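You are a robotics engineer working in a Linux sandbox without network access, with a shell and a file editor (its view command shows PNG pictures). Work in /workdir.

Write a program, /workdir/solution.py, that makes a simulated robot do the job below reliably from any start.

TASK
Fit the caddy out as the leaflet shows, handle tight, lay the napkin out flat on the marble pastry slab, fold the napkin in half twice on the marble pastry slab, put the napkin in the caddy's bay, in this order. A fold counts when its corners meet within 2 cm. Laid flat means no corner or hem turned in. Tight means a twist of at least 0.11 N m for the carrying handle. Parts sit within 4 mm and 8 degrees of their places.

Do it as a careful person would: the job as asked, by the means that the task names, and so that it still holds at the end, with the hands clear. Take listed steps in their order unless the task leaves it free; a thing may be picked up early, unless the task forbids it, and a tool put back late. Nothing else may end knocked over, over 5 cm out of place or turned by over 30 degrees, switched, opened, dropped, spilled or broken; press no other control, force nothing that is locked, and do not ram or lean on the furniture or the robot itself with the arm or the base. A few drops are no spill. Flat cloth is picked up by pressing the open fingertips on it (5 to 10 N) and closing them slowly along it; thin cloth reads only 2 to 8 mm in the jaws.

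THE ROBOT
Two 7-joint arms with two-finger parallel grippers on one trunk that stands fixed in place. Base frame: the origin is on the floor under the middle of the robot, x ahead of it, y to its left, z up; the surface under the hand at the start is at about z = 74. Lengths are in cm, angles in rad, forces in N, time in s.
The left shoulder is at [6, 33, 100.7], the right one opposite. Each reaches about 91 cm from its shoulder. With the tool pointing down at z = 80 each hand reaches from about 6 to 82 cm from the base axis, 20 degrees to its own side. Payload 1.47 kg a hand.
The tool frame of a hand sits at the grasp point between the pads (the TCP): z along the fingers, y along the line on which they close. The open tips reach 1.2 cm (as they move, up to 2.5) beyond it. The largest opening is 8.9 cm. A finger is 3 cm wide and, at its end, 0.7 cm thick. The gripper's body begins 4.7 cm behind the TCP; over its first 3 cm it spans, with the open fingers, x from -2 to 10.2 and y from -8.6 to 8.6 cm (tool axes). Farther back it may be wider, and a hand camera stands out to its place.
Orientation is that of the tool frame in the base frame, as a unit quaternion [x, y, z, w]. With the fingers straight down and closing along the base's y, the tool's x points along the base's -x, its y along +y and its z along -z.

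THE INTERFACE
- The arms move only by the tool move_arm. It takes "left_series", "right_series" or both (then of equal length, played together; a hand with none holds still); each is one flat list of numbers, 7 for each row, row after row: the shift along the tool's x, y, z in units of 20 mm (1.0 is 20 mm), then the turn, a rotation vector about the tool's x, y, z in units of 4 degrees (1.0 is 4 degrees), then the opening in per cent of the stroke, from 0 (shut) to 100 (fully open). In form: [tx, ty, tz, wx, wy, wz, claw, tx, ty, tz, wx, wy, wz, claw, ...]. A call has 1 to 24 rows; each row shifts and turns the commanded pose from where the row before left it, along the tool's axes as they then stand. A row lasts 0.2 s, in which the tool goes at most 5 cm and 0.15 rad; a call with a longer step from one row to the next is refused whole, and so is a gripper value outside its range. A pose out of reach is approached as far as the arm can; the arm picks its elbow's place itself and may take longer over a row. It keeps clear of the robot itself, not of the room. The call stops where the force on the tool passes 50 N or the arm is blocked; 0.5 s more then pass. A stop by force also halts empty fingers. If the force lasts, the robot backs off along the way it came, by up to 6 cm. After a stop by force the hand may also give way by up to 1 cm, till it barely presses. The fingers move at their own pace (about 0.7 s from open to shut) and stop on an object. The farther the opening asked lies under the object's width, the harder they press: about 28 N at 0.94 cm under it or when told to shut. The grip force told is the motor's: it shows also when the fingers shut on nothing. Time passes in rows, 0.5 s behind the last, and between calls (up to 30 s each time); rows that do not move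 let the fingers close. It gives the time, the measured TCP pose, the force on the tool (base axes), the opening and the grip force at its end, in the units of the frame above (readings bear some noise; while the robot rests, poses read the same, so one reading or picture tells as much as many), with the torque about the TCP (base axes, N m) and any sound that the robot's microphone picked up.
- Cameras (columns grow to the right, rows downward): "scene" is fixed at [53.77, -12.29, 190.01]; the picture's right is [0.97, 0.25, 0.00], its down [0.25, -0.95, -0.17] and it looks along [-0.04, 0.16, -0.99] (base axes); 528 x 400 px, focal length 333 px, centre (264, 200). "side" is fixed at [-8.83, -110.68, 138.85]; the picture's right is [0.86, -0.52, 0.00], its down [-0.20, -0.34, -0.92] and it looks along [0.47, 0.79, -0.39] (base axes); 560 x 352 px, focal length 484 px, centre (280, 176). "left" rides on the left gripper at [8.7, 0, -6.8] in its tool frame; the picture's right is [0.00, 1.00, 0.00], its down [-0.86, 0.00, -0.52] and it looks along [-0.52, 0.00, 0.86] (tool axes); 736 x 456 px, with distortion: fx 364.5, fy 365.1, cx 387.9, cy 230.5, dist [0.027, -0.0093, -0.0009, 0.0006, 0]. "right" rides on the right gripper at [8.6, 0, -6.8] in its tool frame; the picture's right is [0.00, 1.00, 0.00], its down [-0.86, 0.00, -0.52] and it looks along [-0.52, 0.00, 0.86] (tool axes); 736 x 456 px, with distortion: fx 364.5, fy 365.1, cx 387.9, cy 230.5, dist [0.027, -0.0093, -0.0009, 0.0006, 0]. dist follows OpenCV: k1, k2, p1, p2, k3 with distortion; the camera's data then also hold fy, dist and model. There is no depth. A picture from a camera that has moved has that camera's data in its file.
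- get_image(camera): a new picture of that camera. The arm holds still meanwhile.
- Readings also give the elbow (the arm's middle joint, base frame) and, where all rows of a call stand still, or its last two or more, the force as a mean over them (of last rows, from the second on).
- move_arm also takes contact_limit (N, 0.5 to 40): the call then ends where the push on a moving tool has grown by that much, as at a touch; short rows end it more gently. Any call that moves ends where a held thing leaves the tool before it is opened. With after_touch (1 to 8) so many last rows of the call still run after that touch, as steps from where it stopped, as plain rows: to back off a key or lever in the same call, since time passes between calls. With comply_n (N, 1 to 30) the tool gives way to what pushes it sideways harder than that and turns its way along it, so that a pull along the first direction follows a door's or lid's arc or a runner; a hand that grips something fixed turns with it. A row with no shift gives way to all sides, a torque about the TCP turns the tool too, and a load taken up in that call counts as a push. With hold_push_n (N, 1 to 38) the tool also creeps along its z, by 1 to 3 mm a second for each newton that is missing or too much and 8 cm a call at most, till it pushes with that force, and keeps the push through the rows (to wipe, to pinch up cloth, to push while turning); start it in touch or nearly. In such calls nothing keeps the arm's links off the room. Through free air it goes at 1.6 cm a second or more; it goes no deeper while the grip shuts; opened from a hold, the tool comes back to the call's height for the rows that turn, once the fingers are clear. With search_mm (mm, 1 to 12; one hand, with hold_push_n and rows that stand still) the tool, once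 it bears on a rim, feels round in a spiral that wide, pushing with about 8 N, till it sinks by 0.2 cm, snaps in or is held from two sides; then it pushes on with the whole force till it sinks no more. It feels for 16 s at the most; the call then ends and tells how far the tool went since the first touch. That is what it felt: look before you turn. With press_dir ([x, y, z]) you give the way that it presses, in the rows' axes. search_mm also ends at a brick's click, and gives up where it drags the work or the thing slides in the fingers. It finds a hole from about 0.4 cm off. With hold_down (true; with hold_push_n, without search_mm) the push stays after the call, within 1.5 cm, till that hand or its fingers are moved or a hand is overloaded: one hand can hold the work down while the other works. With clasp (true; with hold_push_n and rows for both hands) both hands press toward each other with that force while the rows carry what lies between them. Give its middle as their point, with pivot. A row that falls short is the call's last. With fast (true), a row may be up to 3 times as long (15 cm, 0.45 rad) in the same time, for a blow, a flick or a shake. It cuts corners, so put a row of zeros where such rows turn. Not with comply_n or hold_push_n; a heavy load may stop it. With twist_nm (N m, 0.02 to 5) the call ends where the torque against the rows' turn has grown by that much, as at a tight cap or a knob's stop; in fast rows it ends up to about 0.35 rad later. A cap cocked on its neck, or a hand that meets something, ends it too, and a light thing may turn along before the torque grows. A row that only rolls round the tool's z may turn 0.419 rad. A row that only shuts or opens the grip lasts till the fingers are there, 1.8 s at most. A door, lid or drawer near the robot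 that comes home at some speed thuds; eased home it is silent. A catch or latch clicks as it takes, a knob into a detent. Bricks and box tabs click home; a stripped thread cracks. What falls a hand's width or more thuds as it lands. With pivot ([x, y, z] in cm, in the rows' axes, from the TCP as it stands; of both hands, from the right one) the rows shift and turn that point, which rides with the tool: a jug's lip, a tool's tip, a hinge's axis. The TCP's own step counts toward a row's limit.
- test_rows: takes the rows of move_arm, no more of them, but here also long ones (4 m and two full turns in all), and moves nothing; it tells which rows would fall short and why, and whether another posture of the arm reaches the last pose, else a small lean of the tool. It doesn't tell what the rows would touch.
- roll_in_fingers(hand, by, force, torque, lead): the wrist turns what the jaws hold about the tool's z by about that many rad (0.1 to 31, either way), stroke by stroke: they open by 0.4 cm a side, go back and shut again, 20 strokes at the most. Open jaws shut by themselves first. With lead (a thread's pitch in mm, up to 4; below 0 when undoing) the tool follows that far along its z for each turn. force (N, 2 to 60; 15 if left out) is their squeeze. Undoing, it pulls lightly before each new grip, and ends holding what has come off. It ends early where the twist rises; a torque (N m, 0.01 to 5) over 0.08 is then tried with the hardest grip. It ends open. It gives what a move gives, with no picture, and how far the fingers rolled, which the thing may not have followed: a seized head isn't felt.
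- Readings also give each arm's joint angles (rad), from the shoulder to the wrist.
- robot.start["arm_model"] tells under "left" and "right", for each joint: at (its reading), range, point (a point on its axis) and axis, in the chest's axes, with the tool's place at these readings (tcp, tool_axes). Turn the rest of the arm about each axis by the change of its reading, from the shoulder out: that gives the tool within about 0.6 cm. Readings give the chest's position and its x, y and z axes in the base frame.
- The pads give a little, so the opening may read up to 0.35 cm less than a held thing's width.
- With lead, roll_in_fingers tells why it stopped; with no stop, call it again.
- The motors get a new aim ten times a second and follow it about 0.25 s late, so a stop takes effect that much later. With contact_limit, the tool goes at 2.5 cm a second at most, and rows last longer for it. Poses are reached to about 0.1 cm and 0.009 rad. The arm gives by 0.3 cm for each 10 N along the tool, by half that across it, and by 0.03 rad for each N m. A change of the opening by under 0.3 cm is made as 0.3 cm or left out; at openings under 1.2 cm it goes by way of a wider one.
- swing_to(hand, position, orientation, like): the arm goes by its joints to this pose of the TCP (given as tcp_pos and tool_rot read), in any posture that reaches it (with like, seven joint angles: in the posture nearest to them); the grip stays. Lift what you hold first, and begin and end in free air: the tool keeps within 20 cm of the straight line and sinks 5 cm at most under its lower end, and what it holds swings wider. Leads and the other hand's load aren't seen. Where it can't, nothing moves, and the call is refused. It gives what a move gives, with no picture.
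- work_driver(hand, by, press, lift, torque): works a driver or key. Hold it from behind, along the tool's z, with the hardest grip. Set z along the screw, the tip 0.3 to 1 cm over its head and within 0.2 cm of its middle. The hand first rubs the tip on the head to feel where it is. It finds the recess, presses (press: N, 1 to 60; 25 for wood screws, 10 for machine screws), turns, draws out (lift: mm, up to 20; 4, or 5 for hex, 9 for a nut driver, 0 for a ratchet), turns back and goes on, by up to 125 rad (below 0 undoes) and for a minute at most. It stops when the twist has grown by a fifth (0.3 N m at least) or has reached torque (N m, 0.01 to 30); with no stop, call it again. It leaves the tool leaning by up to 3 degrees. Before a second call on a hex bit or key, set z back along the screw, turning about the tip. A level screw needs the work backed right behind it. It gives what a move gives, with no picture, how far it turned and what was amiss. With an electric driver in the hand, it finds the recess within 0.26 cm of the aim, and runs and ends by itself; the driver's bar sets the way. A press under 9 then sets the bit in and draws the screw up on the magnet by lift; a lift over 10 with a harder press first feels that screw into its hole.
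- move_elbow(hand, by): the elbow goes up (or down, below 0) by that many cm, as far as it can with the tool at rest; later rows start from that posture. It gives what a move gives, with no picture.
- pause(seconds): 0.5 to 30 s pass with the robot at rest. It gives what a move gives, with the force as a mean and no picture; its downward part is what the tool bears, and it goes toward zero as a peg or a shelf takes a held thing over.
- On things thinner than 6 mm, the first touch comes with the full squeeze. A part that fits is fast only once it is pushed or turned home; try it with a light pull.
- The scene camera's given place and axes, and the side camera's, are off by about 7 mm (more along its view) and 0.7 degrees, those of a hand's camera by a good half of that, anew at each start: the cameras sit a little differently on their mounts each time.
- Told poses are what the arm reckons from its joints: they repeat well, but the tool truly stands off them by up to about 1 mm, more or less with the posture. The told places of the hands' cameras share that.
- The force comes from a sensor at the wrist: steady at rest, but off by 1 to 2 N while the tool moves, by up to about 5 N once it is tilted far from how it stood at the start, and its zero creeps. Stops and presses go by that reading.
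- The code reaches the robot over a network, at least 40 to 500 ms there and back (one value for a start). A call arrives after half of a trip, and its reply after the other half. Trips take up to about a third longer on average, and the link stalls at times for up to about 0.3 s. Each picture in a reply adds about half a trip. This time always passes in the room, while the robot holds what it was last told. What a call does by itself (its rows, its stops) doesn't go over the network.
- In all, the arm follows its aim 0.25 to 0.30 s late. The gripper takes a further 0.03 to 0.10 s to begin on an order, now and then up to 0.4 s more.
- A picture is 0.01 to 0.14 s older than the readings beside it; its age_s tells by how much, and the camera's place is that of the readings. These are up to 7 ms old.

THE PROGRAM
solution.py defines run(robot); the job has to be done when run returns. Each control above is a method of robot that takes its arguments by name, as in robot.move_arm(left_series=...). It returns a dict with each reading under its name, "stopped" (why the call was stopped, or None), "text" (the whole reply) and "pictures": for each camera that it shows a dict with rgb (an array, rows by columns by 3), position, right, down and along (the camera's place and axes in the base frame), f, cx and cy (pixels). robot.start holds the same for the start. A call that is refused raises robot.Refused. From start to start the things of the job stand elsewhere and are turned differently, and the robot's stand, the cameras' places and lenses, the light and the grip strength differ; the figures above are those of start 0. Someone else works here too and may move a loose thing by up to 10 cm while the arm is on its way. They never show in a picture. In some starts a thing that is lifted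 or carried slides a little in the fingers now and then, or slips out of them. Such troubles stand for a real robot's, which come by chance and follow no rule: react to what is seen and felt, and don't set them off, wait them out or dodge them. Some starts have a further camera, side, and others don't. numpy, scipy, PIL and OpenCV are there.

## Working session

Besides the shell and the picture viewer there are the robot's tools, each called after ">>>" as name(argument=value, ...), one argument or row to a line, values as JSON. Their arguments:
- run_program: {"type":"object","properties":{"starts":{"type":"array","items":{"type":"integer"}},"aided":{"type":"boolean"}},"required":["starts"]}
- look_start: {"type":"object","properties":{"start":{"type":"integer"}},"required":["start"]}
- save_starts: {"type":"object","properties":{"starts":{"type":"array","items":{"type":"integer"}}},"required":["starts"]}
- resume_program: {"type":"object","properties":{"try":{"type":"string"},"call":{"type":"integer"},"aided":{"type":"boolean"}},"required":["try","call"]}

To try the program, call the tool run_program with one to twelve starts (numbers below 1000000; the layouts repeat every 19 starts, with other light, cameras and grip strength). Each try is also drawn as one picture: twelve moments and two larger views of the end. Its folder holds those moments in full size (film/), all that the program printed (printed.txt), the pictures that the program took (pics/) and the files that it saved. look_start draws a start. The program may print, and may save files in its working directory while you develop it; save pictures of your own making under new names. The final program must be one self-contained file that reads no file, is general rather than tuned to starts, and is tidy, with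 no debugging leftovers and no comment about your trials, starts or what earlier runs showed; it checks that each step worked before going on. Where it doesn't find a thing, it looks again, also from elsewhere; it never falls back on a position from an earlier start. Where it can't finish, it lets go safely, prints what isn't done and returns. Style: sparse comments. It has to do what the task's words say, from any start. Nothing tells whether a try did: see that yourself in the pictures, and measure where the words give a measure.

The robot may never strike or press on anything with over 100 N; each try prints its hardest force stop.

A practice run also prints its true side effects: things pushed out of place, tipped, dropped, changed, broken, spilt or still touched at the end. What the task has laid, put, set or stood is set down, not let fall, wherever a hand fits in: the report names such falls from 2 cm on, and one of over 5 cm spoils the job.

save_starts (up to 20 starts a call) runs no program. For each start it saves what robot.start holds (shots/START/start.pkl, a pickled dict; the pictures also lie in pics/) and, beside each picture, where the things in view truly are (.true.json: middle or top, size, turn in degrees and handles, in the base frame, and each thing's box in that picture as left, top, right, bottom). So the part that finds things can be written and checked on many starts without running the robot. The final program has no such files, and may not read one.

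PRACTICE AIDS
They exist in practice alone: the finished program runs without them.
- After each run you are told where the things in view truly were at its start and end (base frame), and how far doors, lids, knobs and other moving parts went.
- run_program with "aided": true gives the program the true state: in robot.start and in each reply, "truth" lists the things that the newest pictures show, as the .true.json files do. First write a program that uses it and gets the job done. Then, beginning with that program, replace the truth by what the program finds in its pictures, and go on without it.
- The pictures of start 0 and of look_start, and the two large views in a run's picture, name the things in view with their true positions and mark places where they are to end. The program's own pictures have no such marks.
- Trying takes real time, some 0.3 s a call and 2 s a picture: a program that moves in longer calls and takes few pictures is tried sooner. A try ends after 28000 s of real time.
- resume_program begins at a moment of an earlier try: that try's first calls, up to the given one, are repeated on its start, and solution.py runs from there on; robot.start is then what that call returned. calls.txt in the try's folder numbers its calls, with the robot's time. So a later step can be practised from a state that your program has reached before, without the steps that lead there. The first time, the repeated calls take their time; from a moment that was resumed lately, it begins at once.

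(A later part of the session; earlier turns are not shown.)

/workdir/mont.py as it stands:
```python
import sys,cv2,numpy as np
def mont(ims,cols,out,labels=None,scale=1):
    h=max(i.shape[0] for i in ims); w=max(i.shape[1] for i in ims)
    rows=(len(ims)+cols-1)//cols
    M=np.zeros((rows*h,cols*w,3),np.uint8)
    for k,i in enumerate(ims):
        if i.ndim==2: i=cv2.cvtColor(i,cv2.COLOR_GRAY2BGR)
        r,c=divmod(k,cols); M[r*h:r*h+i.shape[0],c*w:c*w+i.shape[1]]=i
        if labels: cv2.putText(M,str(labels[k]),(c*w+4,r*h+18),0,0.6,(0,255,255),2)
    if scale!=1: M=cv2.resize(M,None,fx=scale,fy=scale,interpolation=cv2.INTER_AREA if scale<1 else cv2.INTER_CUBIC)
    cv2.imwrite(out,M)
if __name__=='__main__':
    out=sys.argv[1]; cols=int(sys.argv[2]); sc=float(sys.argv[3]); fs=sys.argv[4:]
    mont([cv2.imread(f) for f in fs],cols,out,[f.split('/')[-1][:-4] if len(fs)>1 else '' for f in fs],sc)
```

```bash
cd /workdir; cat > tr.py <<'E'
import json,pickle,glob,numpy as np
def truth(i):
    d={}
    for f in sorted(glob.glob(f'shots/{i}/pics/*.true.json')):
        for o in json.load(open(f))['things']: d.setdefault(o['name'],o)
    return d
def start(i): return pickle.load(open(f'shots/{i}/start.pkl','rb'))
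E
python3 -c "
from tr import *
for i in range(19):
    d=truth(i); s=start(i)
    c=d['table caddy']
    print(i,'L',s['left_tcp_pos'],'R',s['right_tcp_pos'],'caddy',c['centre'],c['yaw'],c['tilt'],'slab',d['marble pastry slab']['top'],'nap',d['napkin']['centre'],'leaf',d.get('caddy leaflet',{}).get('centre'),d.get('caddy leaflet',{}).get('yaw'))
    for n,o in d.items():
        if o.get('tilt',0)>0 or (n not in('carrying handle','small maple board','caddy leaflet') and 'foot_top_z' in o and o['foot_top_z'][0]!=75.0): print('     ',o)
print(set(n for i in range(19) for n in truth(i)))
print(truth(1)['caddy leaflet'])
for i in range(19): print(i,start(i)['left_tool_rot'],start(i)['right_tool_rot'],[ (k,p['rgb'].shape[:2],p['f']) for k,p in start(i)['pictures'].items()])
"
```

```text
0 L [38.5, 25.71, 108.29] R [37.78, -10.36, 107.49] caddy [49.7, 17.4, 75.9] -173.0 0 slab [49.5, -19.5, 74.0] nap [59.7, -26.4, 75.8] leaf None None
1 L [43.71, 15.28, 104.17] R [41.58, -20.41, 108.13] caddy [45.3, 9.7, 75.9] 100.0 0 slab [49.5, -24.5, 74.0] nap [63.1, -35.7, 76.1] leaf [78.8, 20.1, 87.3] -83.0
2 L [37.51, 27.15, 107.51] R [37.97, -9.71, 108.01] caddy [38.6, 17.5, 75.9] -87.0 0 slab [44.5, -19.5, 74.0] nap [60.8, -27.5, 75.7] leaf [73.3, 16.3, 87.3] -105.0
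3 L [43.52, 15.64, 100.99] R [44.6, -25.14, 109.33] caddy [44.6, 7.5, 75.9] -173.0 0 slab [54.5, -29.5, 74.0] nap [66.4, -34.7, 75.9] leaf None None
4 L [37.76, 10.43, 107.16] R [43.43, -23.94, 102.3] caddy [51.3, 6.5, 75.9] 1.0 0 slab [54.5, -29.5, 74.0] nap [68.9, -39.2, 75.9] leaf None None
5 L [31.96, 63.56, 105.19] R [45.37, -9.11, 100.55] caddy [55.6, 19.9, 75.9] -91.0 0 slab [59.5, -19.5, 74.0] nap [74.3, -15.8, 75.9] leaf None None
6 L [37.74, 26.79, 110.36] R [44.63, -12.29, 100.98] caddy [39.5, 20.5, 75.9] -86.0 0 slab [44.5, -19.5, 74.0] nap [59.1, -28.3, 75.9] leaf [70.1, 19.2, 87.3] -93.0
      {'name': 'pepper shaker', 'centre': [26.6, 52.4, 75.7], 'size': [3.4, 3.4, 6.6], 'yaw': -176.0, 'tilt': 90, 'foot_top_z': [73.7, 77.6], 'box': [622, -12, 708, 5]}
7 L [40.17, 23.01, 105.69] R [44.15, -13.87, 100.34] caddy [47.2, 14.4, 75.9] -84.0 0 slab [49.5, -24.5, 74.0] nap [62.0, -26.4, 75.8] leaf [78.4, 22.2, 87.3] -91.0
      {'name': 'mustard pot', 'centre': [39.7, 43.3, 76.8], 'size': [4.4, 4.4, 4.2], 'yaw': -59.0, 'tilt': 29, 'foot_top_z': [73.6, 80.0], 'box': [566, 79, 639, 135]}
8 L [41.32, 20.87, 105.75] R [44.12, -14.06, 100.12] caddy [48.4, 14.5, 75.9] -90.0 0 slab [54.5, -24.5, 74.0] nap [73.9, -25.0, 75.8] leaf [78.2, 26.8, 87.3] -84.0
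9 L [43.12, 16.8, 106.97] R [43.97, -14.36, 104.89] caddy [35.1, 9.3, 75.9] 0.0 0 slab [44.5, -24.5, 74.0] nap [63.8, -27.5, 76.0] leaf [69.4, 9.3, 87.3] -88.0
10 L [37.46, 11.43, 108.84] R [40.59, -22.15, 105.12] caddy [44.9, 5.1, 75.9] 20.0 0 slab [49.5, -29.5, 74.0] nap [57.7, -35.4, 76.2] leaf None None
11 L [41.96, 19.57, 102.31] R [43.33, -16.34, 104.5] caddy [48.3, 10.1, 75.9] -94.0 0 slab [54.5, -29.5, 74.0] nap [64.8, -32.9, 76.1] leaf None None
12 L [41.8, 36.65, 109.46] R [45.29, -9.61, 102.67] caddy [40.6, 22.9, 75.9] -80.0 0 slab [44.5, -14.5, 74.0] nap [61.8, -22.1, 75.9] leaf [74.6, 29.6, 87.3] -76.0
13 L [34.47, 18.6, 110.37] R [38.29, -8.17, 108.78] caddy [38.2, 18.2, 75.9] -92.0 0 slab [44.5, -19.5, 74.0] nap [59.8, -32.1, 75.9] leaf None None
14 L [44.25, 29.89, 105.3] R [39.03, -3.21, 106.51] caddy [38.6, 19.2, 75.9] 13.0 0 slab [44.5, -14.5, 74.0] nap [55.6, -21.2, 76.0] leaf [67.1, 25.3, 87.3] -92.0
15 L [43.61, 15.43, 103.2] R [42.01, -19.39, 103.59] caddy [53.6, 9.5, 75.9] 94.0 0 slab [59.5, -24.5, 74.0] nap [72.0, -31.6, 76.1] leaf [83.3, 23.7, 87.3] -96.0
16 L [42.58, 18.08, 101.76] R [49.53, -28.03, 101.36] caddy [40.4, 9.4, 75.9] -81.0 0 slab [44.5, -29.5, 74.0] nap [60.4, -38.0, 75.9] leaf [72.5, 6.1, 87.3] -94.0
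17 L [16.5, 71.68, 100.73] R [38.33, -7.98, 106.64] caddy [39.2, 23.1, 75.9] -87.0 0 slab [44.5, -14.5, 74.0] nap [59.1, -23.6, 75.9] leaf None None
18 L [41.26, 20.91, 108.22] R [44.37, -13.15, 103.22] caddy [48.5, 18.0, 75.9] -90.0 0 slab [54.5, -19.5, 74.0] nap [64.2, -25.9, 75.9] leaf None None
      {'name': 'mustard pot', 'centre': [64.5, 35.9, 76.8], 'size': [4.4, 4.4, 4.2], 'yaw': 47.0, 'tilt': 29, 'foot_top_z': [73.5, 80.2], 'box': [481, 269, 519, 310]}
{'mustard pot lid', 'napkin', 'salt shaker', 'handle block', 'caddy leaflet', 'pepper shaker', 'table caddy', 'toothpick holder', 'mustard pot', 'carrying handle', 'marble pastry slab', "caddy's bay", 'small maple board'}
{'name': 'caddy leaflet', 'centre': [78.8, 20.1, 87.3], 'size': [42.0, 19.3, 26.5], 'yaw': -83.0, 'tilt': 0, 'foot_top_z': [74.0, 100.5], 'box': [237, 296, 591, 471]}
0 [0.001, 1.0, 0.002, 0.0] [-0.003, 1.0, 0.0, 0.002] [('scene', (400, 528), 332.8), ('right', (456, 736), 364.5), ('left', (456, 736), 364.5), ('side', (352, 560), 483.6)]
1 [0.0, 1.0, 0.0, 0.0] [0.0, 1.0, -0.001, 0.0] [('scene', (400, 528), 432.1), ('right', (456, 736), 364.5), ('left', (456, 736), 364.5), ('side', (352, 560), 406.2)]
2 [0.0, 1.0, 0.0, -0.001] [0.0, 1.0, 0.0, 0.002] [('scene', (400, 528), 549.5), ('right', (456, 736), 364.5), ('left', (456, 736), 364.5), ('side', (352, 560), 376.9)]
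3 [-0.001, 1.0, 0.0, -0.001] [0.0, 1.0, 0.001, 0.001] [('scene', (400, 528), 416.5), ('right', (456, 736), 364.5), ('left', (456, 736), 364.5), ('side', (352, 560), 483.6)]
4 [-0.001, 1.0, 0.0, 0.0] [-0.001, 1.0, 0.0, 0.0] [('scene', (400, 528), 331.9), ('right', (456, 736), 364.5), ('left', (456, 736), 364.5), ('side', (352, 560), 373.8)]
5 [0.0, 1.0, 0.001, 0.0] [-0.002, 1.0, -0.003, 0.002] [('scene', (400, 528), 520.3), ('right', (456, 736), 364.5), ('left', (456, 736), 364.5), ('side', (352, 560), 372.6)]
6 [-0.001, 1.0, 0.0, 0.001] [0.0, 1.0, 0.0, 0.0] [('scene', (400, 528), 466.8), ('right', (456, 736), 364.5), ('left', (456, 736), 364.5), ('side', (352, 560), 444.0)]
7 [-0.001, 1.0, 0.0, 0.0] [-0.003, 1.0, -0.003, 0.001] [('scene', (400, 528), 549.5), ('right', (456, 736), 364.5), ('left', (456, 736), 364.5), ('side', (352, 560), 452.6)]
8 [-0.001, 1.0, 0.0, 0.0] [0.0, 1.0, 0.0, 0.0] [('scene', (400, 528), 401.6), ('right', (456, 736), 364.5), ('left', (456, 736), 364.5), ('side', (352, 560), 355.1)]
9 [0.0, 1.0, 0.0, 0.0] [-0.001, 1.0, -0.001, -0.001] [('scene', (400, 528), 516.8), ('right', (456, 736), 364.5), ('left', (456, 736), 364.5), ('side', (352, 560), 436.4)]
10 [0.0, 1.0, 0.0, 0.0] [0.0, 1.0, 0.0, 0.0] [('scene', (400, 528), 377.0), ('right', (456, 736), 364.5), ('left', (456, 736), 364.5), ('side', (352, 560), 379.8)]
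11 [-0.001, 1.0, 0.0, 0.0] [0.001, 1.0, 0.001, 0.0] [('scene', (400, 528), 487.1), ('right', (456, 736), 364.5), ('left', (456, 736), 364.5), ('side', (352, 560), 440.1)]
12 [-0.001, 1.0, 0.0, 0.0] [0.0, 1.0, 0.0, 0.0] [('scene', (400, 528), 446.5), ('right', (456, 736), 364.5), ('left', (456, 736), 364.5), ('side', (352, 560), 413.4)]
13 [-0.001, 1.0, 0.0, 0.0] [-0.001, 1.0, 0.0, 0.0] [('scene', (400, 528), 339.4), ('right', (456, 736), 364.5), ('left', (456, 736), 364.5), ('side', (352, 560), 367.5)]
14 [0.002, 1.0, 0.002, 0.0] [0.0, 1.0, 0.0, 0.0] [('scene', (400, 528), 433.5), ('right', (456, 736), 364.5), ('left', (456, 736), 364.5), ('side', (352, 560), 347.5)]
15 [0.0, 1.0, 0.0, 0.0] [0.0, 1.0, 0.0, 0.0] [('scene', (400, 528), 462.4), ('right', (456, 736), 364.5), ('left', (456, 736), 364.5), ('side', (352, 560), 461.5)]
16 [0.0, 1.0, 0.0, 0.0] [-0.001, 1.0, 0.0, 0.0] [('scene', (400, 528), 506.2), ('right', (456, 736), 364.5), ('left', (456, 736), 364.5), ('side', (352, 560), 331.6)]
17 [0.0, 1.0, 0.001, 0.0] [0.0, 1.0, 0.0, 0.0] [('scene', (400, 528), 477.2), ('right', (456, 736), 364.5), ('left', (456, 736), 364.5), ('side', (352, 560), 363.3)]
18 [0.0, 1.0, 0.0, -0.003] [0.0, 1.0, -0.001, 0.0] [('scene', (400, 528), 342.3), ('right', (456, 736), 364.5), ('left', (456, 736), 364.5), ('side', (352, 560), 342.3)]
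```

```bash
cd /workdir; python3 -c "
from mont import *
mont([cv2.imread(f'shots/{i}/pics/000_left.png') for i in [1,2,3,4,6,7]],2,'v/a.png',[1,2,3,4,6,7])
"
```

```text
(no output)
```

View /workdir/v/a.png

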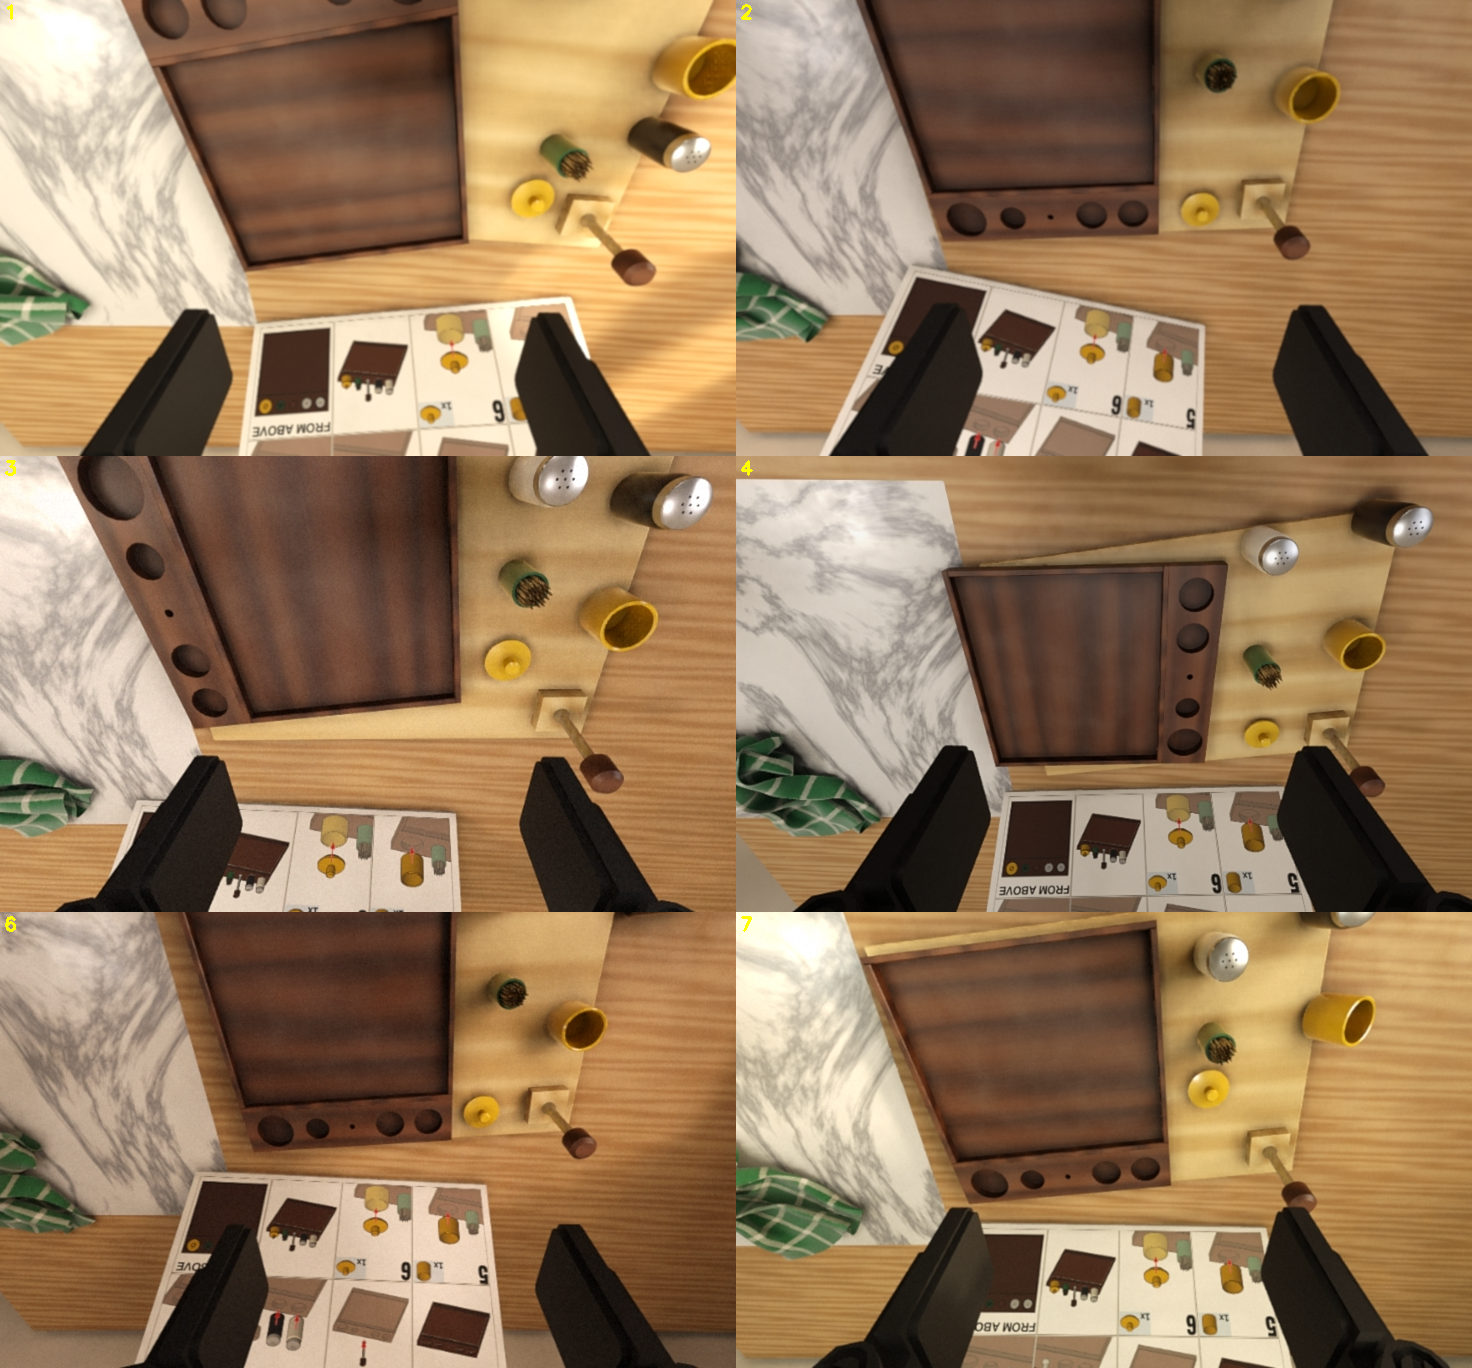

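```bash
cd /workdir; cat > base0.py <<'E'
import numpy as np, cv2, time
from scipy.spatial.transform import Rotation as Rot
def down(yaw=0.0, pitch=0.0):
    return (Rot.from_euler('z', yaw) * Rot.from_euler('y', -pitch) * Rot.from_quat([0,1,0,0])).as_matrix()
class B:
    def __init__(s, robot):
        s.r=robot; s.s=robot.start; s.grip={'left':100,'right':100}
    def pose(s,h):
        return np.array(s.s[h+'_tcp_pos'],float), Rot.from_quat(s.s[h+'_tool_rot']).as_matrix()
    def rows(s,p0,R0,p1,R1,g,step=4.0,n=None):
        rv=Rot.from_matrix(R0.T@R1).as_rotvec()
        n=n or max(1,int(np.ceil(max(np.linalg.norm(p1-p0)/step,np.linalg.norm(rv)/0.14))))
        out=[]
        for i in range(n):
            R=R0@Rot.from_rotvec(rv*i/n).as_matrix()
            out.append(list(R.T@(p1-p0)/n/2)+list(np.degrees(rv)/n/4)+[g])
        return out
    def go(s,h,p=None,R=None,g=None,step=4.0,**kw):
        p0,R0=s.pose(h)
        if g is not None: s.grip[h]=g
        rows=s.rows(p0,R0,p0 if p is None else np.array(p,float),R0 if R is None else R,s.grip[h],step)
        for i in range(0,len(rows),24):
            s.s=s.r.move_arm(**{h+'_series':[float(x) for r in rows[i:i+24] for x in r]},**kw)
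            if s.s['stopped']: break
        return s.s
E
cat base0.py > solution.py; cat >> solution.py <<'E'
def run(robot):
    b=B(robot)
    print([m for m in dir(robot) if not m.startswith('_')])
    T={o['name']:o for o in robot.start['truth']}
    print(type(robot.start['truth']), list(T))
    t=time.time()
    r=b.go('left',[58,20,104],down(0,0.55))
    print(time.time()-t, r['text'], list(r['pictures']), list(r))
    r=robot.get_image(camera='left'); print(r['text'], list(r))
    r=b.go('left',[62,28,103],down(0,0.55)); robot.get_image(camera='left')
    r=b.go('left',[62,12,103],down(0,0.55)); robot.get_image(camera='left')
    r=b.go('left',[62,20,92],down(0,0.55)); robot.get_image(camera='left')
    r=b.go('left',[45,36,100],down(0,0)); robot.get_image(camera='left')
    r=b.go('left',[42,36,92],down(0,0)); robot.get_image(camera='left')
    r=b.go('left',[36,10,92],down(0,0)); robot.get_image(camera='left')
    r=b.go('right',[58,-35,98],down(0,0)); robot.get_image(camera='right')
    r=b.go('right',[70,-35,100],down(0,-0.5)); robot.get_image(camera='right')
    print(r['text'])
E
```

```text
(no output)
```

>>> run_program(
  starts=[1],
  aided=true,
)

```text
start 1: the program ran to its end; ended at 18 s after 18 calls; force stops 0; side effects: none; picture: runs/002_start1/film.png
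truly, at the start (base frame, cm): table caddy middle [45.3, 9.7, 75.9], turned 100.0 degrees; salt shaker middle [32.1, 31.8, 78.3], turned -94.0 degrees; pepper shaker middle [45.2, 40.8, 78.3], turned -84.0 degrees; toothpick holder middle [46.7, 32.3, 78.1], turned -175.0 degrees; mustard pot middle [39.0, 41.3, 77.1], turned 57.0 degrees; mustard pot lid middle [52.0, 31.1, 76.3], turned -105.0 degrees; carrying handle middle [54.0, 37.1, 81.1], turned -94.0 degrees; napkin middle [63.1, -35.7, 76.1], its own corners [[63.4, -43.3, 74.1], [55.5, -37.3, 74.1], [71.4, -27.0, 74.1], [77.2, -37.8, 74.1]], 26% lying open; marble pastry slab top [49.5, -24.5, 74.0], turned 90.0 degrees; caddy's bay top [48.1, 10.2, 75.6], turned 100.0 degrees; small maple board middle [42.4, 20.6, 74.5], turned -94.0 degrees; handle block middle [54.0, 37.1, 75.8], turned -94.0 degrees; caddy leaflet middle [78.8, 20.1, 87.3], turned -83.0 degrees
truly, at the end (base frame, cm): table caddy middle [45.3, 9.7, 75.9], turned 100.0 degrees; salt shaker middle [32.1, 31.8, 78.3], turned -94.0 degrees; pepper shaker middle [45.2, 40.8, 78.3], turned -84.0 degrees; toothpick holder middle [46.7, 32.3, 78.1], turned -175.0 degrees; mustard pot middle [39.0, 41.3, 77.1], turned 57.0 degrees; mustard pot lid middle [52.0, 31.1, 76.3], turned -105.0 degrees; carrying handle middle [54.0, 37.1, 81.1], turned -94.0 degrees; napkin middle [63.1, -35.7, 76.1], its own corners [[63.4, -43.3, 74.1], [55.5, -37.3, 74.1], [71.4, -27.0, 74.1], [77.2, -37.8, 74.1]], 26% lying open; marble pastry slab top [49.5, -24.5, 74.0], turned 90.0 degrees; caddy's bay top [48.1, 10.2, 75.6], turned 100.0 degrees; small maple board middle [42.4, 20.6, 74.5], turned -94.0 degrees; handle block middle [54.0, 37.1,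 75.8], turned -94.0 degrees; caddy leaflet middle [78.8, 20.1, 87.3], turned -83.0 degrees
['Refused', 'start']
<class 'list'> ['table caddy', 'salt shaker', 'pepper shaker', 'toothpick holder', 'mustard pot', 'mustard pot lid', 'carrying handle', 'napkin', 'marble pastry slab', "caddy's bay", 'small maple board', 'handle block', 'caddy leaflet']
1.7403995990753174 time_s: 1.5
left_tcp_pos: [57.97, 19.98, 104.0]
left_tool_rot: [0.0, 0.963, 0.001, 0.268]
left_ft_force: [0.4, -0.4, -0.4]
left_wrist_torque: [0.04, 0.02, 0.02]
left_gripper_width: 8.88
left_grip_force: 0.1
left_joint angles: [0.581, -0.155, -0.288, 2.194, -0.344, 0.6, -2.621]
left_elbow: [7.21, 34.01, 130.4]
right_tcp_pos: [41.58, -20.4, 108.13]
right_tool_rot: [0.0, 1.0, -0.001, 0.0]
right_ft_force: [-0.1, 0.0, -0.1]
right_wrist_torque: [0.0, -0.02, 0.0]
right_gripper_width: 8.88
right_grip_force: 0.0
right_joint angles: [1.398, -0.548, -0.792, 2.039, -0.382, 1.513, -2.435]
right_elbow: [7.61, -45.61, 127.61]
left joints allow a turn about the tool's z of: [0.524, -5.76]
chest position: [-0.02, 0.03, 100.7]
chest axes: [[1.0, 0.0, 0.0], [0.0, 1.0, -0.0001], [0.0, 0.0001, 1.0]] [] ['stopped', 'text', 'time_s', 'left_tcp_pos', 'left_tool_rot', 'left_ft_force', 'left_wrist_torque', 'left_gripper_width', 'left_grip_force', 'left_joint angles', 'left_elbow', 'right_tcp_pos', 'right_tool_rot', 'right_ft_force', 'right_wrist_torque', 'right_gripper_width', 'right_grip_force', 'right_joint angles', 'right_elbow', "left joints allow a turn about the tool's z of", 'chest position', 'chest axes', 'truth', 'pictures']
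taken ['stopped', 'text', 'taken', 'truth', 'pictures']
time_s: 17.4
left_tcp_pos: [36.06, 10.13, 91.93]
left_tool_rot: [-0.002, 1.0, 0.0, -0.002]
left_ft_force: [0.1, 0.2, -0.1]
left_wrist_torque: [-0.04, 0.02, 0.0]
left_gripper_width: 8.88
left_grip_force: 0.1
left_joint angles: [0.798, -0.248, -0.143, 2.442, -0.04, 0.949, -2.454]
left_elbow: [5.0, 35.09, 130.4]
right_tcp_pos: [65.51, -34.88, 99.19]
right_tool_rot: [0.0, 0.988, 0.003, -0.154]
right_ft_force: [0.0, 0.1, -0.6]
right_wrist_torque: [-0.02, 0.02, 0.0]
right_gripper_width: 8.88
right_grip_force: 0.1
right_joint angles: [2.859, -1.019, -2.206, 0.555, -0.709, 2.054, -2.957]
right_elbow: [32.7, -36.41, 113.38]
right hand out of reach, approached as far as the arm can: row 3 (row 3: the arm is stretched; short by 1.6 cm and 0.07 rad)
right joints allow a turn about the tool's z of: [6.109, 0.0]
chest position: [-0.01, 0.03, 100.7]
chest axes: [[1.0, 0.0003, -0.0001], [-0.0003, 1.0, -0.0001], [0.0001, 0.0001, 1.0]]
```

```bash
cd /workdir; ls -R runs/002_start1 | head -60; cat runs/002_start1/calls.txt; cat runs/002_start1/pics/*left.json | head -c 700
```

```text
runs/002_start1:
calls.txt
film
film.png
pics
printed.txt
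solution.py

runs/002_start1/film:
00_0s.png
01_0s.png
02_6s.png
03_6s.png
04_6s.png
05_6s.png
06_13s.png
07_13s.png
08_13s.png
09_13s.png
10_18s.png
11_18s.png

runs/002_start1/pics:
000_left.json
000_left.png
000_right.json
000_right.png
000_scene.json
000_scene.png
000_side.json
000_side.png
002_left.json
002_left.png
004_left.json
004_left.png
006_left.json
006_left.png
009_left.json
009_left.png
011_left.json
011_left.png
013_left.json
013_left.png
016_left.json
016_left.png
018_right.json
018_right.png
020_right.json
020_right.png
1 1.5 s move_arm
2 1.6 s get_image
3 2.8 s move_arm
4 2.9 s get_image
5 4.3 s move_arm
6 4.4 s get_image
7 5.8 s move_arm
8 5.9 s get_image
9 8.7 s move_arm
10 8.8 s get_image
11 10.0 s move_arm
12 10.1 s get_image
13 12.9 s move_arm
14 13.0 s get_image
15 15.8 s move_arm
16 16.1 s get_image
17 17.4 s move_arm
18 17.5 s get_image
{"position": [35.05, 15.38, 110.95], "right": [0.0004, 1.0, 0.0015], "down": [0.8564, -0.0012, 0.5164], "along": [0.5164, 0.0012, -0.8564], "f": 364.5, "cx": 387.9, "cy": 230.5, "fy": 365.1, "dist": [0.027, -0.0093, -0.0009, 0.0006, 0], "model": "radial", "age_s": 0.02}{"position": [47.08, 20.1, 105.35], "right": [0.0015, 1.0, 0.0032], "down": [0.4645, -0.0036, 0.8855], "along": [0.8855, 0.0002, -0.4645], "f": 364.5, "cx": 387.9, "cy": 230.5, "fy": 365.1, "dist": [0.027, -0.0093, -0.0009, 0.0006, 0], "model": "radial", "age_s": 0.03}{"position": [51.09, 28.12, 104.27], "right": [-0.001, 1.0, 0.0005], "down": [0.4541, -0.0, 0.8909], "along": [0.8909, 0.0011, -0.4541], "f": 364.5, "cx": 387.9,
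```

```bash
cd /workdir; python3 -c "
from mont import *
P='runs/002_start1/pics/'
mont([cv2.rotate(cv2.imread(P+f'{i:03d}_left.png'),cv2.ROTATE_180) for i in [4,9]],1,'v/a.png',None,1.8)
mont([cv2.imread(P+f) for f in ['011_left.png','013_left.png','016_left.png','018_right.png']],2,'v/b.png',None,1.2)
"
```

```text
(no output)
```

View /workdir/v/a.png

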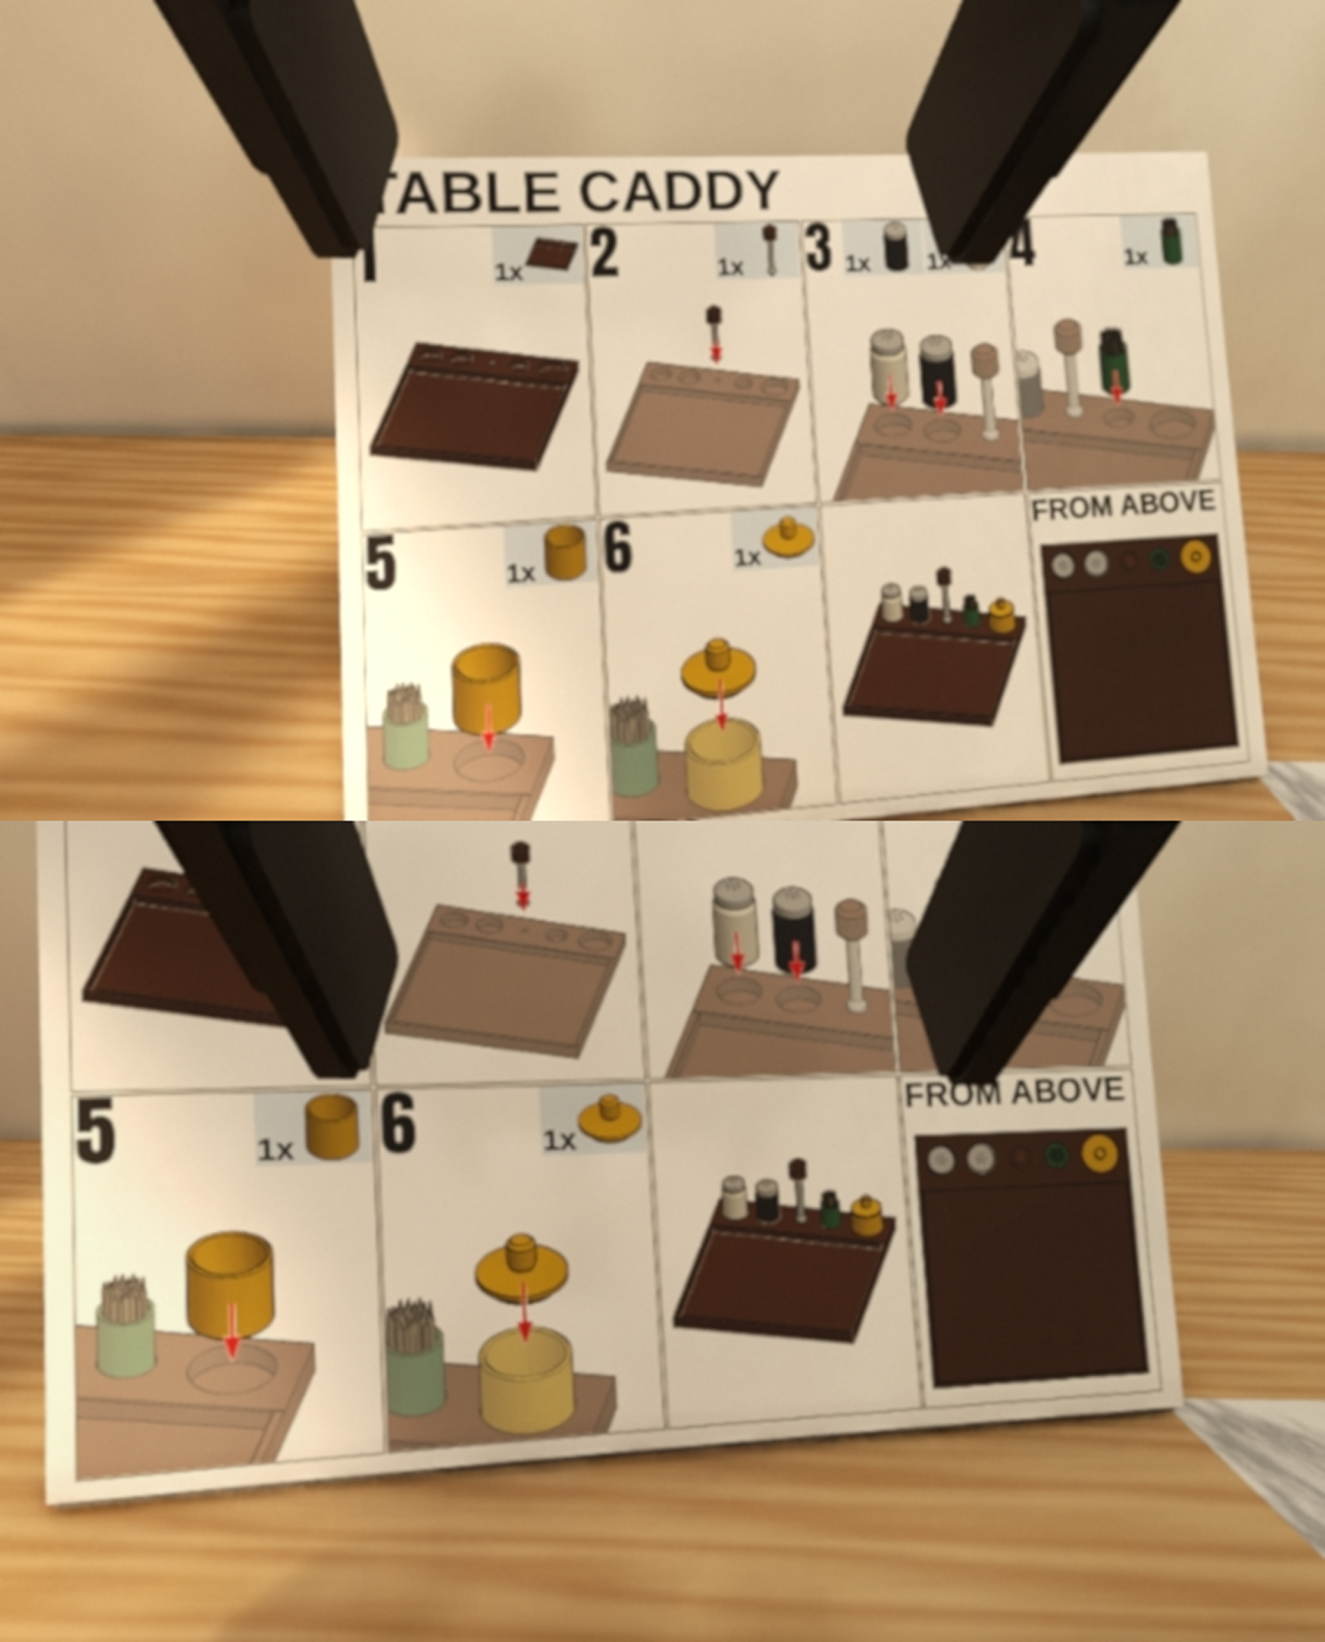

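View /workdir/v/b.png

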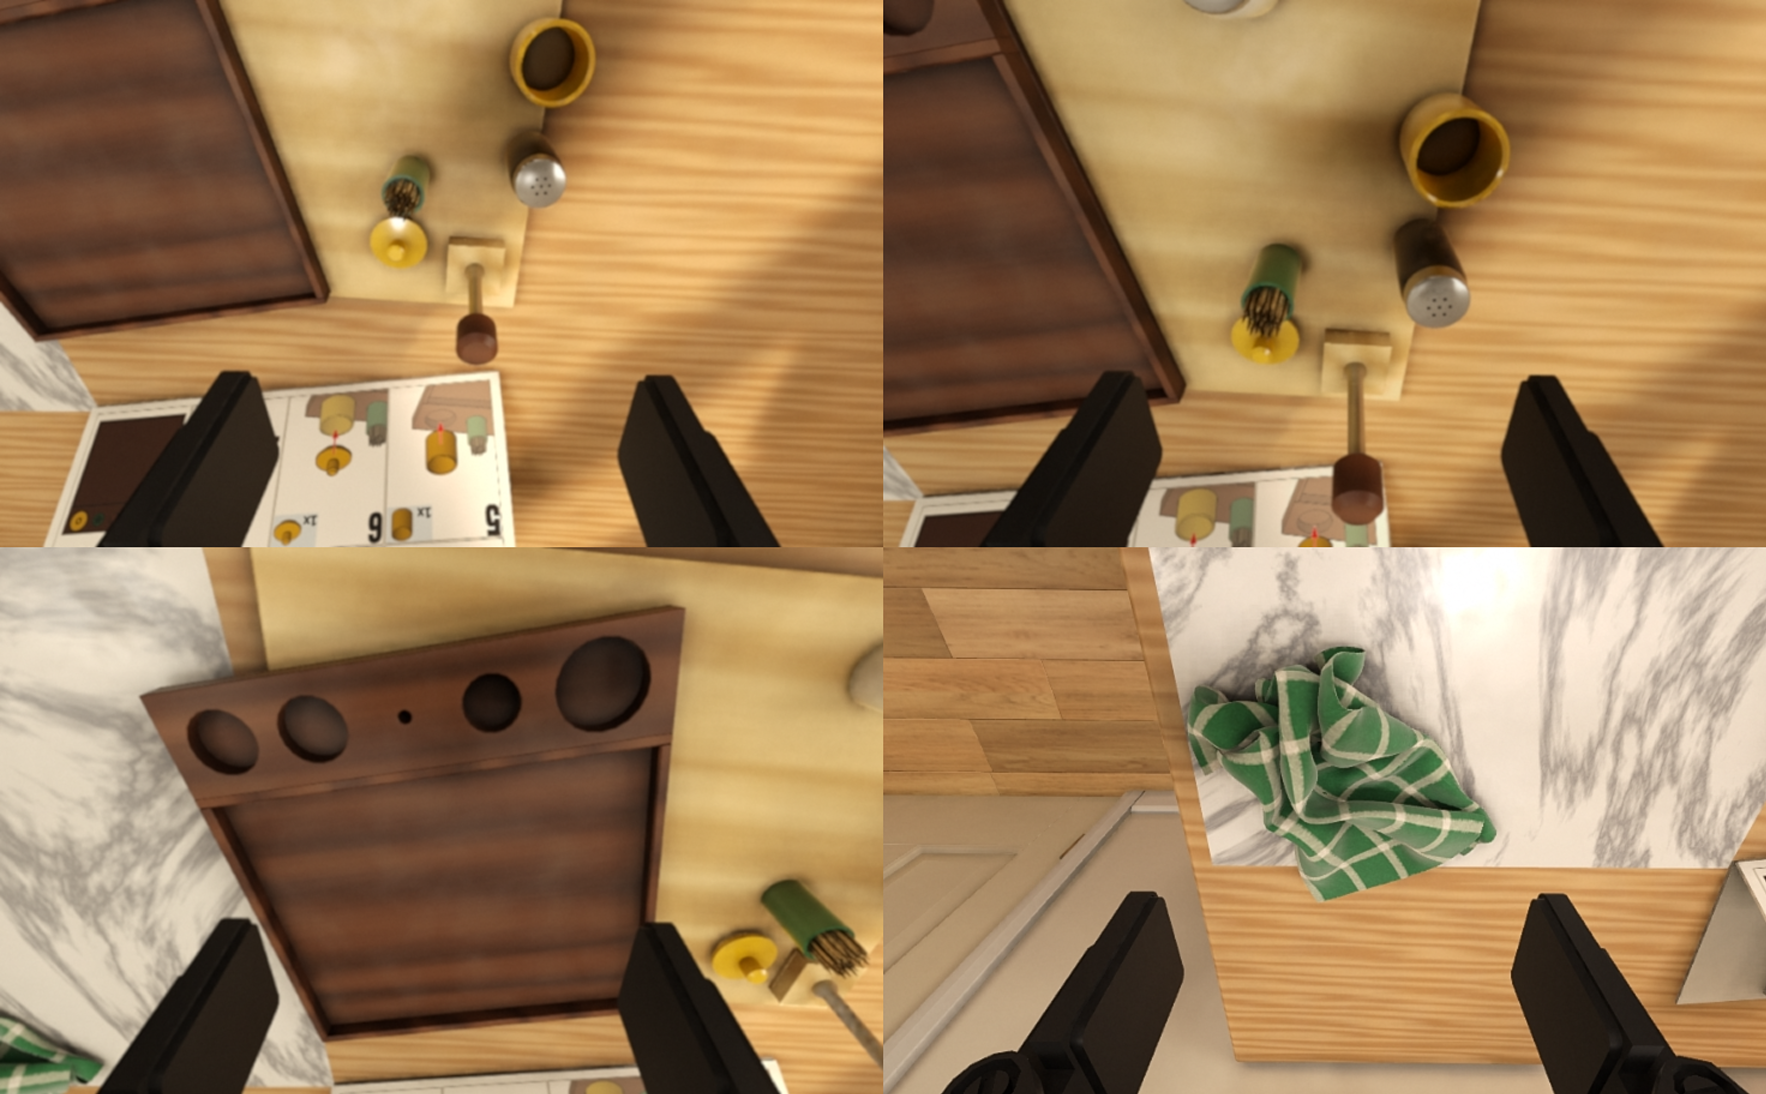

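```bash
cd /workdir; which gcc cc g++ clang tcc; python3 -m pip list 2>/dev/null | head -30; cat base0.py > solution.py; cat >> solution.py <<'E'
def nap(r):
    for o in r['truth']:
        if o['name']=='napkin': return o
def run(robot):
    b=B(robot); h='right'
    def st(t): 
        r=b.s; print(t,r['time_s'],r[h+'_tcp_pos'],r[h+'_ft_force'],r[h+'_gripper_width'],r[h+'_grip_force'],r['stopped'],'real %.1f'%(time.time()-t0))
    t0=time.time()
    for g in [100,80,60,40,20,0]:
        b.go(h,[40,-25,78],down(),g=g); b.go(h); robot.get_image(camera=h)
        b.go(h,[40,-25,74],down(),step=0.25,contact_limit=4); st('touch %d'%g)
        b.s=robot.pause(seconds=0.5); st('   rest')
    print(b.s['text'])
    b.go(h,[40,-25,85],down(),g=50)
    n=nap(robot.start); c=np.array(n['own_corners'][3]); print(n)
    c=c+[-2.5,0.5,0]
    b.go(h,[c[0],c[1],84],down(0,0.3)); st('above')
    robot.get_image(camera=h)
    b.go(h,[c[0],c[1],78],down(0,0.3)); st('above')
    b.go(h,[c[0],c[1],74],step=0.25,contact_limit=4); st('touch')
    rows=[[0,0,0,0,0,0,g] for g in [50,50,45,40,35,30,25,20,15,10,5,0,0,0]]
    b.s=robot.move_arm(right_series=[float(x) for r in rows for x in r],hold_push_n=7); b.grip[h]=0; st('pinch'); print(b.s['text'])
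    r=robot.get_image(camera=h); print(nap(r))
    b.go(h,[c[0]-5,c[1],90],down(0,0.3)); st('lift')
    r=robot.get_image(camera=h); print(nap(r))
    b.go(h,[50,-25,128],down(0,0.3)); st('lift')
    b.s=robot.pause(seconds=2)
    r=robot.get_image(camera=h); print(nap(r))
    r=robot.get_image(camera='side'); print(nap(r))
    b.go('left',[45,15,108],down(-1.45,0.9)); st('look')
    r=robot.get_image(camera='left'); print(nap(r))
    b.go(h,[68,-25,112],down(0,0.3)); st('out')
    b.go(h,[55,-25,95],down(0,0.3),step=2); st('lay')
    b.go(h,[35,-25,79],down(0,0.0),step=2); st('lay')
    b.go(h,g=60); b.go(h)
    b.go(h,[40,-25,112],down(0,0),g=100)
    r=robot.get_image(camera=h); print(nap(r))
    r=robot.get_image(camera='scene'); print(nap(r))
E
```

```text
which: no gcc in (/usr/local/sbin:/usr/local/bin:/usr/sbin:/usr/bin:/sbin:/bin)
which: no cc in (/usr/local/sbin:/usr/local/bin:/usr/sbin:/usr/bin:/sbin:/bin)
which: no g++ in (/usr/local/sbin:/usr/local/bin:/usr/sbin:/usr/bin:/sbin:/bin)
which: no clang in (/usr/local/sbin:/usr/local/bin:/usr/sbin:/usr/bin:/sbin:/bin)
which: no tcc in (/usr/local/sbin:/usr/local/bin:/usr/sbin:/usr/bin:/sbin:/bin)
```

>>> run_program(
  starts=[20],
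  aided=true,
)

```text
start 20: the program ran to its end; ended at 79 s after 53 calls; force stops 0; side effects: none; picture: runs/003_start20/film.png
truly, at the start (base frame, cm): table caddy middle [45.3, 9.7, 75.9], turned 100.0 degrees; salt shaker middle [32.1, 31.8, 78.3], turned -94.0 degrees; pepper shaker middle [45.2, 40.8, 78.3], turned -84.0 degrees; toothpick holder middle [46.7, 32.3, 78.1], turned -175.0 degrees; mustard pot middle [39.0, 41.3, 77.1], turned 57.0 degrees; mustard pot lid middle [52.0, 31.1, 76.3], turned -105.0 degrees; carrying handle middle [54.0, 37.1, 81.1], turned -94.0 degrees; napkin middle [63.1, -35.7, 76.1], its own corners [[63.4, -43.3, 74.1], [55.5, -37.3, 74.1], [71.4, -27.0, 74.1], [77.2, -37.8, 74.1]], 26% lying open; marble pastry slab top [49.5, -24.5, 74.0], turned 90.0 degrees; caddy's bay top [48.1, 10.2, 75.6], turned 100.0 degrees; small maple board middle [42.4, 20.6, 74.5], turned -94.0 degrees; handle block middle [54.0, 37.1, 75.8], turned -94.0 degrees
truly, at the end (base frame, cm): table caddy middle [45.3, 9.7, 75.9], turned 100.0 degrees; salt shaker middle [32.1, 31.8, 78.3], turned -94.0 degrees; pepper shaker middle [45.2, 40.8, 78.3], turned -84.0 degrees; toothpick holder middle [46.7, 32.3, 78.1], turned -175.0 degrees; mustard pot middle [39.0, 41.3, 77.1], turned 57.0 degrees; mustard pot lid middle [52.0, 31.1, 76.3], turned -105.0 degrees; carrying handle middle [54.0, 37.1, 81.1], turned -94.0 degrees; napkin middle [50.1, -25.2, 74.7], its own corners [[56.3, -33.8, 74.2], [54.1, -24.7, 74.1], [61.9, -27.3, 75.1], [35.4, -27.1, 76.6]], 44% lying open; marble pastry slab top [49.5, -24.5, 74.0], turned 90.0 degrees; caddy's bay top [48.1, 10.2, 75.6], turned 100.0 degrees;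 small maple board middle [42.4, 20.6, 74.5], turned -94.0 degrees; handle block middle [54.0, 37.1, 75.8], turned -94.0 degrees; caddy leaflet middle [78.8, 20.1, 87.3], turned -83.0 degrees
1.0, 0.0, 0.0002], [0.0, 1.0, -0.0001], [-0.0002, 0.0001, 1.0]]
{'name': 'napkin', 'centre': [63.4, -35.8, 76.0], 'corners': [[54.8, -34.2, 75.7], [57.5, -45.6, 74.1], [77.5, -37.0, 74.3], [68.8, -22.8, 74.1]], 'top_z': 80.9, 'own_corners': [[63.4, -43.3, 74.1], [55.5, -37.4, 74.1], [71.4, -27.1, 74.1], [77.5, -37.0, 74.3]], 'lies_open': 0.26}
lift 53.0 [69.66, -37.41, 89.39] [0.2, -0.1, -0.1] 0.2 23.6 None real 124.5
{'name': 'napkin', 'centre': [62.7, -36.0, 77.5], 'corners': [[54.5, -36.0, 78.4], [60.6, -45.9, 76.3], [73.0, -26.5, 74.1], [68.8, -22.8, 74.1]], 'top_z': 88.2, 'own_corners': [[63.3, -43.3, 74.1], [55.5, -37.5, 74.1], [71.4, -27.1, 74.1], [72.1, -37.3, 86.9]], 'lies_open': 0.21}
lift 56.5 [50.05, -25.05, 128.02] [0.1, -0.2, -0.1] 0.2 22.9 None real 147.4
{'name': 'napkin', 'centre': [47.5, -24.6, 105.4], 'corners': [[41.9, -32.1, 94.2], [50.3, -32.3, 98.5], [53.2, -17.2, 95.0], [46.8, -15.7, 91.6]], 'top_z': 126.8, 'own_corners': [[47.9, -24.8, 98.9], [42.7, -23.7, 84.9], [50.1, -28.6, 95.2], [52.5, -24.9, 125.4]], 'lies_open': 0.15}
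{'name': 'napkin', 'centre': [47.6, -24.6, 105.4], 'corners': [[41.6, -32.0, 94.3], [50.0, -32.2, 98.5], [53.8, -17.3, 95.1], [47.4, -16.0, 91.6]], 'top_z': 126.8, 'own_corners': [[48.0, -24.6, 98.9], [42.7, -23.8, 84.8], [50.1, -28.5, 95.2], [52.5, -24.9, 125.4]], 'lies_open': 0.15}
look 63.4 [50.07, -25.0, 128.03] [0.2, 0.0, -0.2] 0.2 23.0 None real 182.9
{'name': 'napkin', 'centre': [47.6, -24.8, 105.4], 'corners': [[44.8, -16.6, 91.5], [44.1, -33.6, 94.3], [52.2, -31.4, 98.6], [52.6, -16.9, 95.4]], 'top_z': 126.8, 'own_corners': [[47.9, -24.7, 99.0], [42.6, -25.5, 84.9], [51.0, -27.7, 95.1], [52.5, -24.9, 125.4]], 'lies_open': 0.15}
out 66.6 [68.01, -24.89, 112.21] [0.2, -0.2, -0.2] 0.2 22.9 None real 198.6
lay 70.4 [55.13, -25.16, 94.96] [0.3, -0.1, 0.1] 0.2 22.9 None real 221.2
lay 73.7 [34.94, -24.92, 78.95] [0.5, -0.1, -0.1] 0.2 23.0 None real 237.7
{'name': 'napkin', 'centre': [50.1, -25.2, 74.7], 'corners': [[31.0, -24.5, 76.3], [53.3, -39.9, 74.5], [62.7, -32.1, 74.2], [61.1, -13.0, 75.1]], 'top_z': 77.6, 'own_corners': [[56.3, -33.8, 74.2], [54.1, -24.7, 74.1], [61.9, -27.3, 75.1], [35.4, -27.1, 76.6]], 'lies_open': 0.44}
{'name': 'napkin', 'centre': [50.1, -25.2, 74.7], 'corners': [[31.0, -24.5, 76.3], [53.3, -39.9, 74.5], [62.7, -32.1, 74.2], [61.1, -13.0, 75.1]], 'top_z': 77.6, 'own_corners': [[56.3, -33.8, 74.2], [54.1, -24.7, 74.1], [61.9, -27.3, 75.1], [35.4, -27.1, 76.6]], 'lies_open': 0.44}
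```

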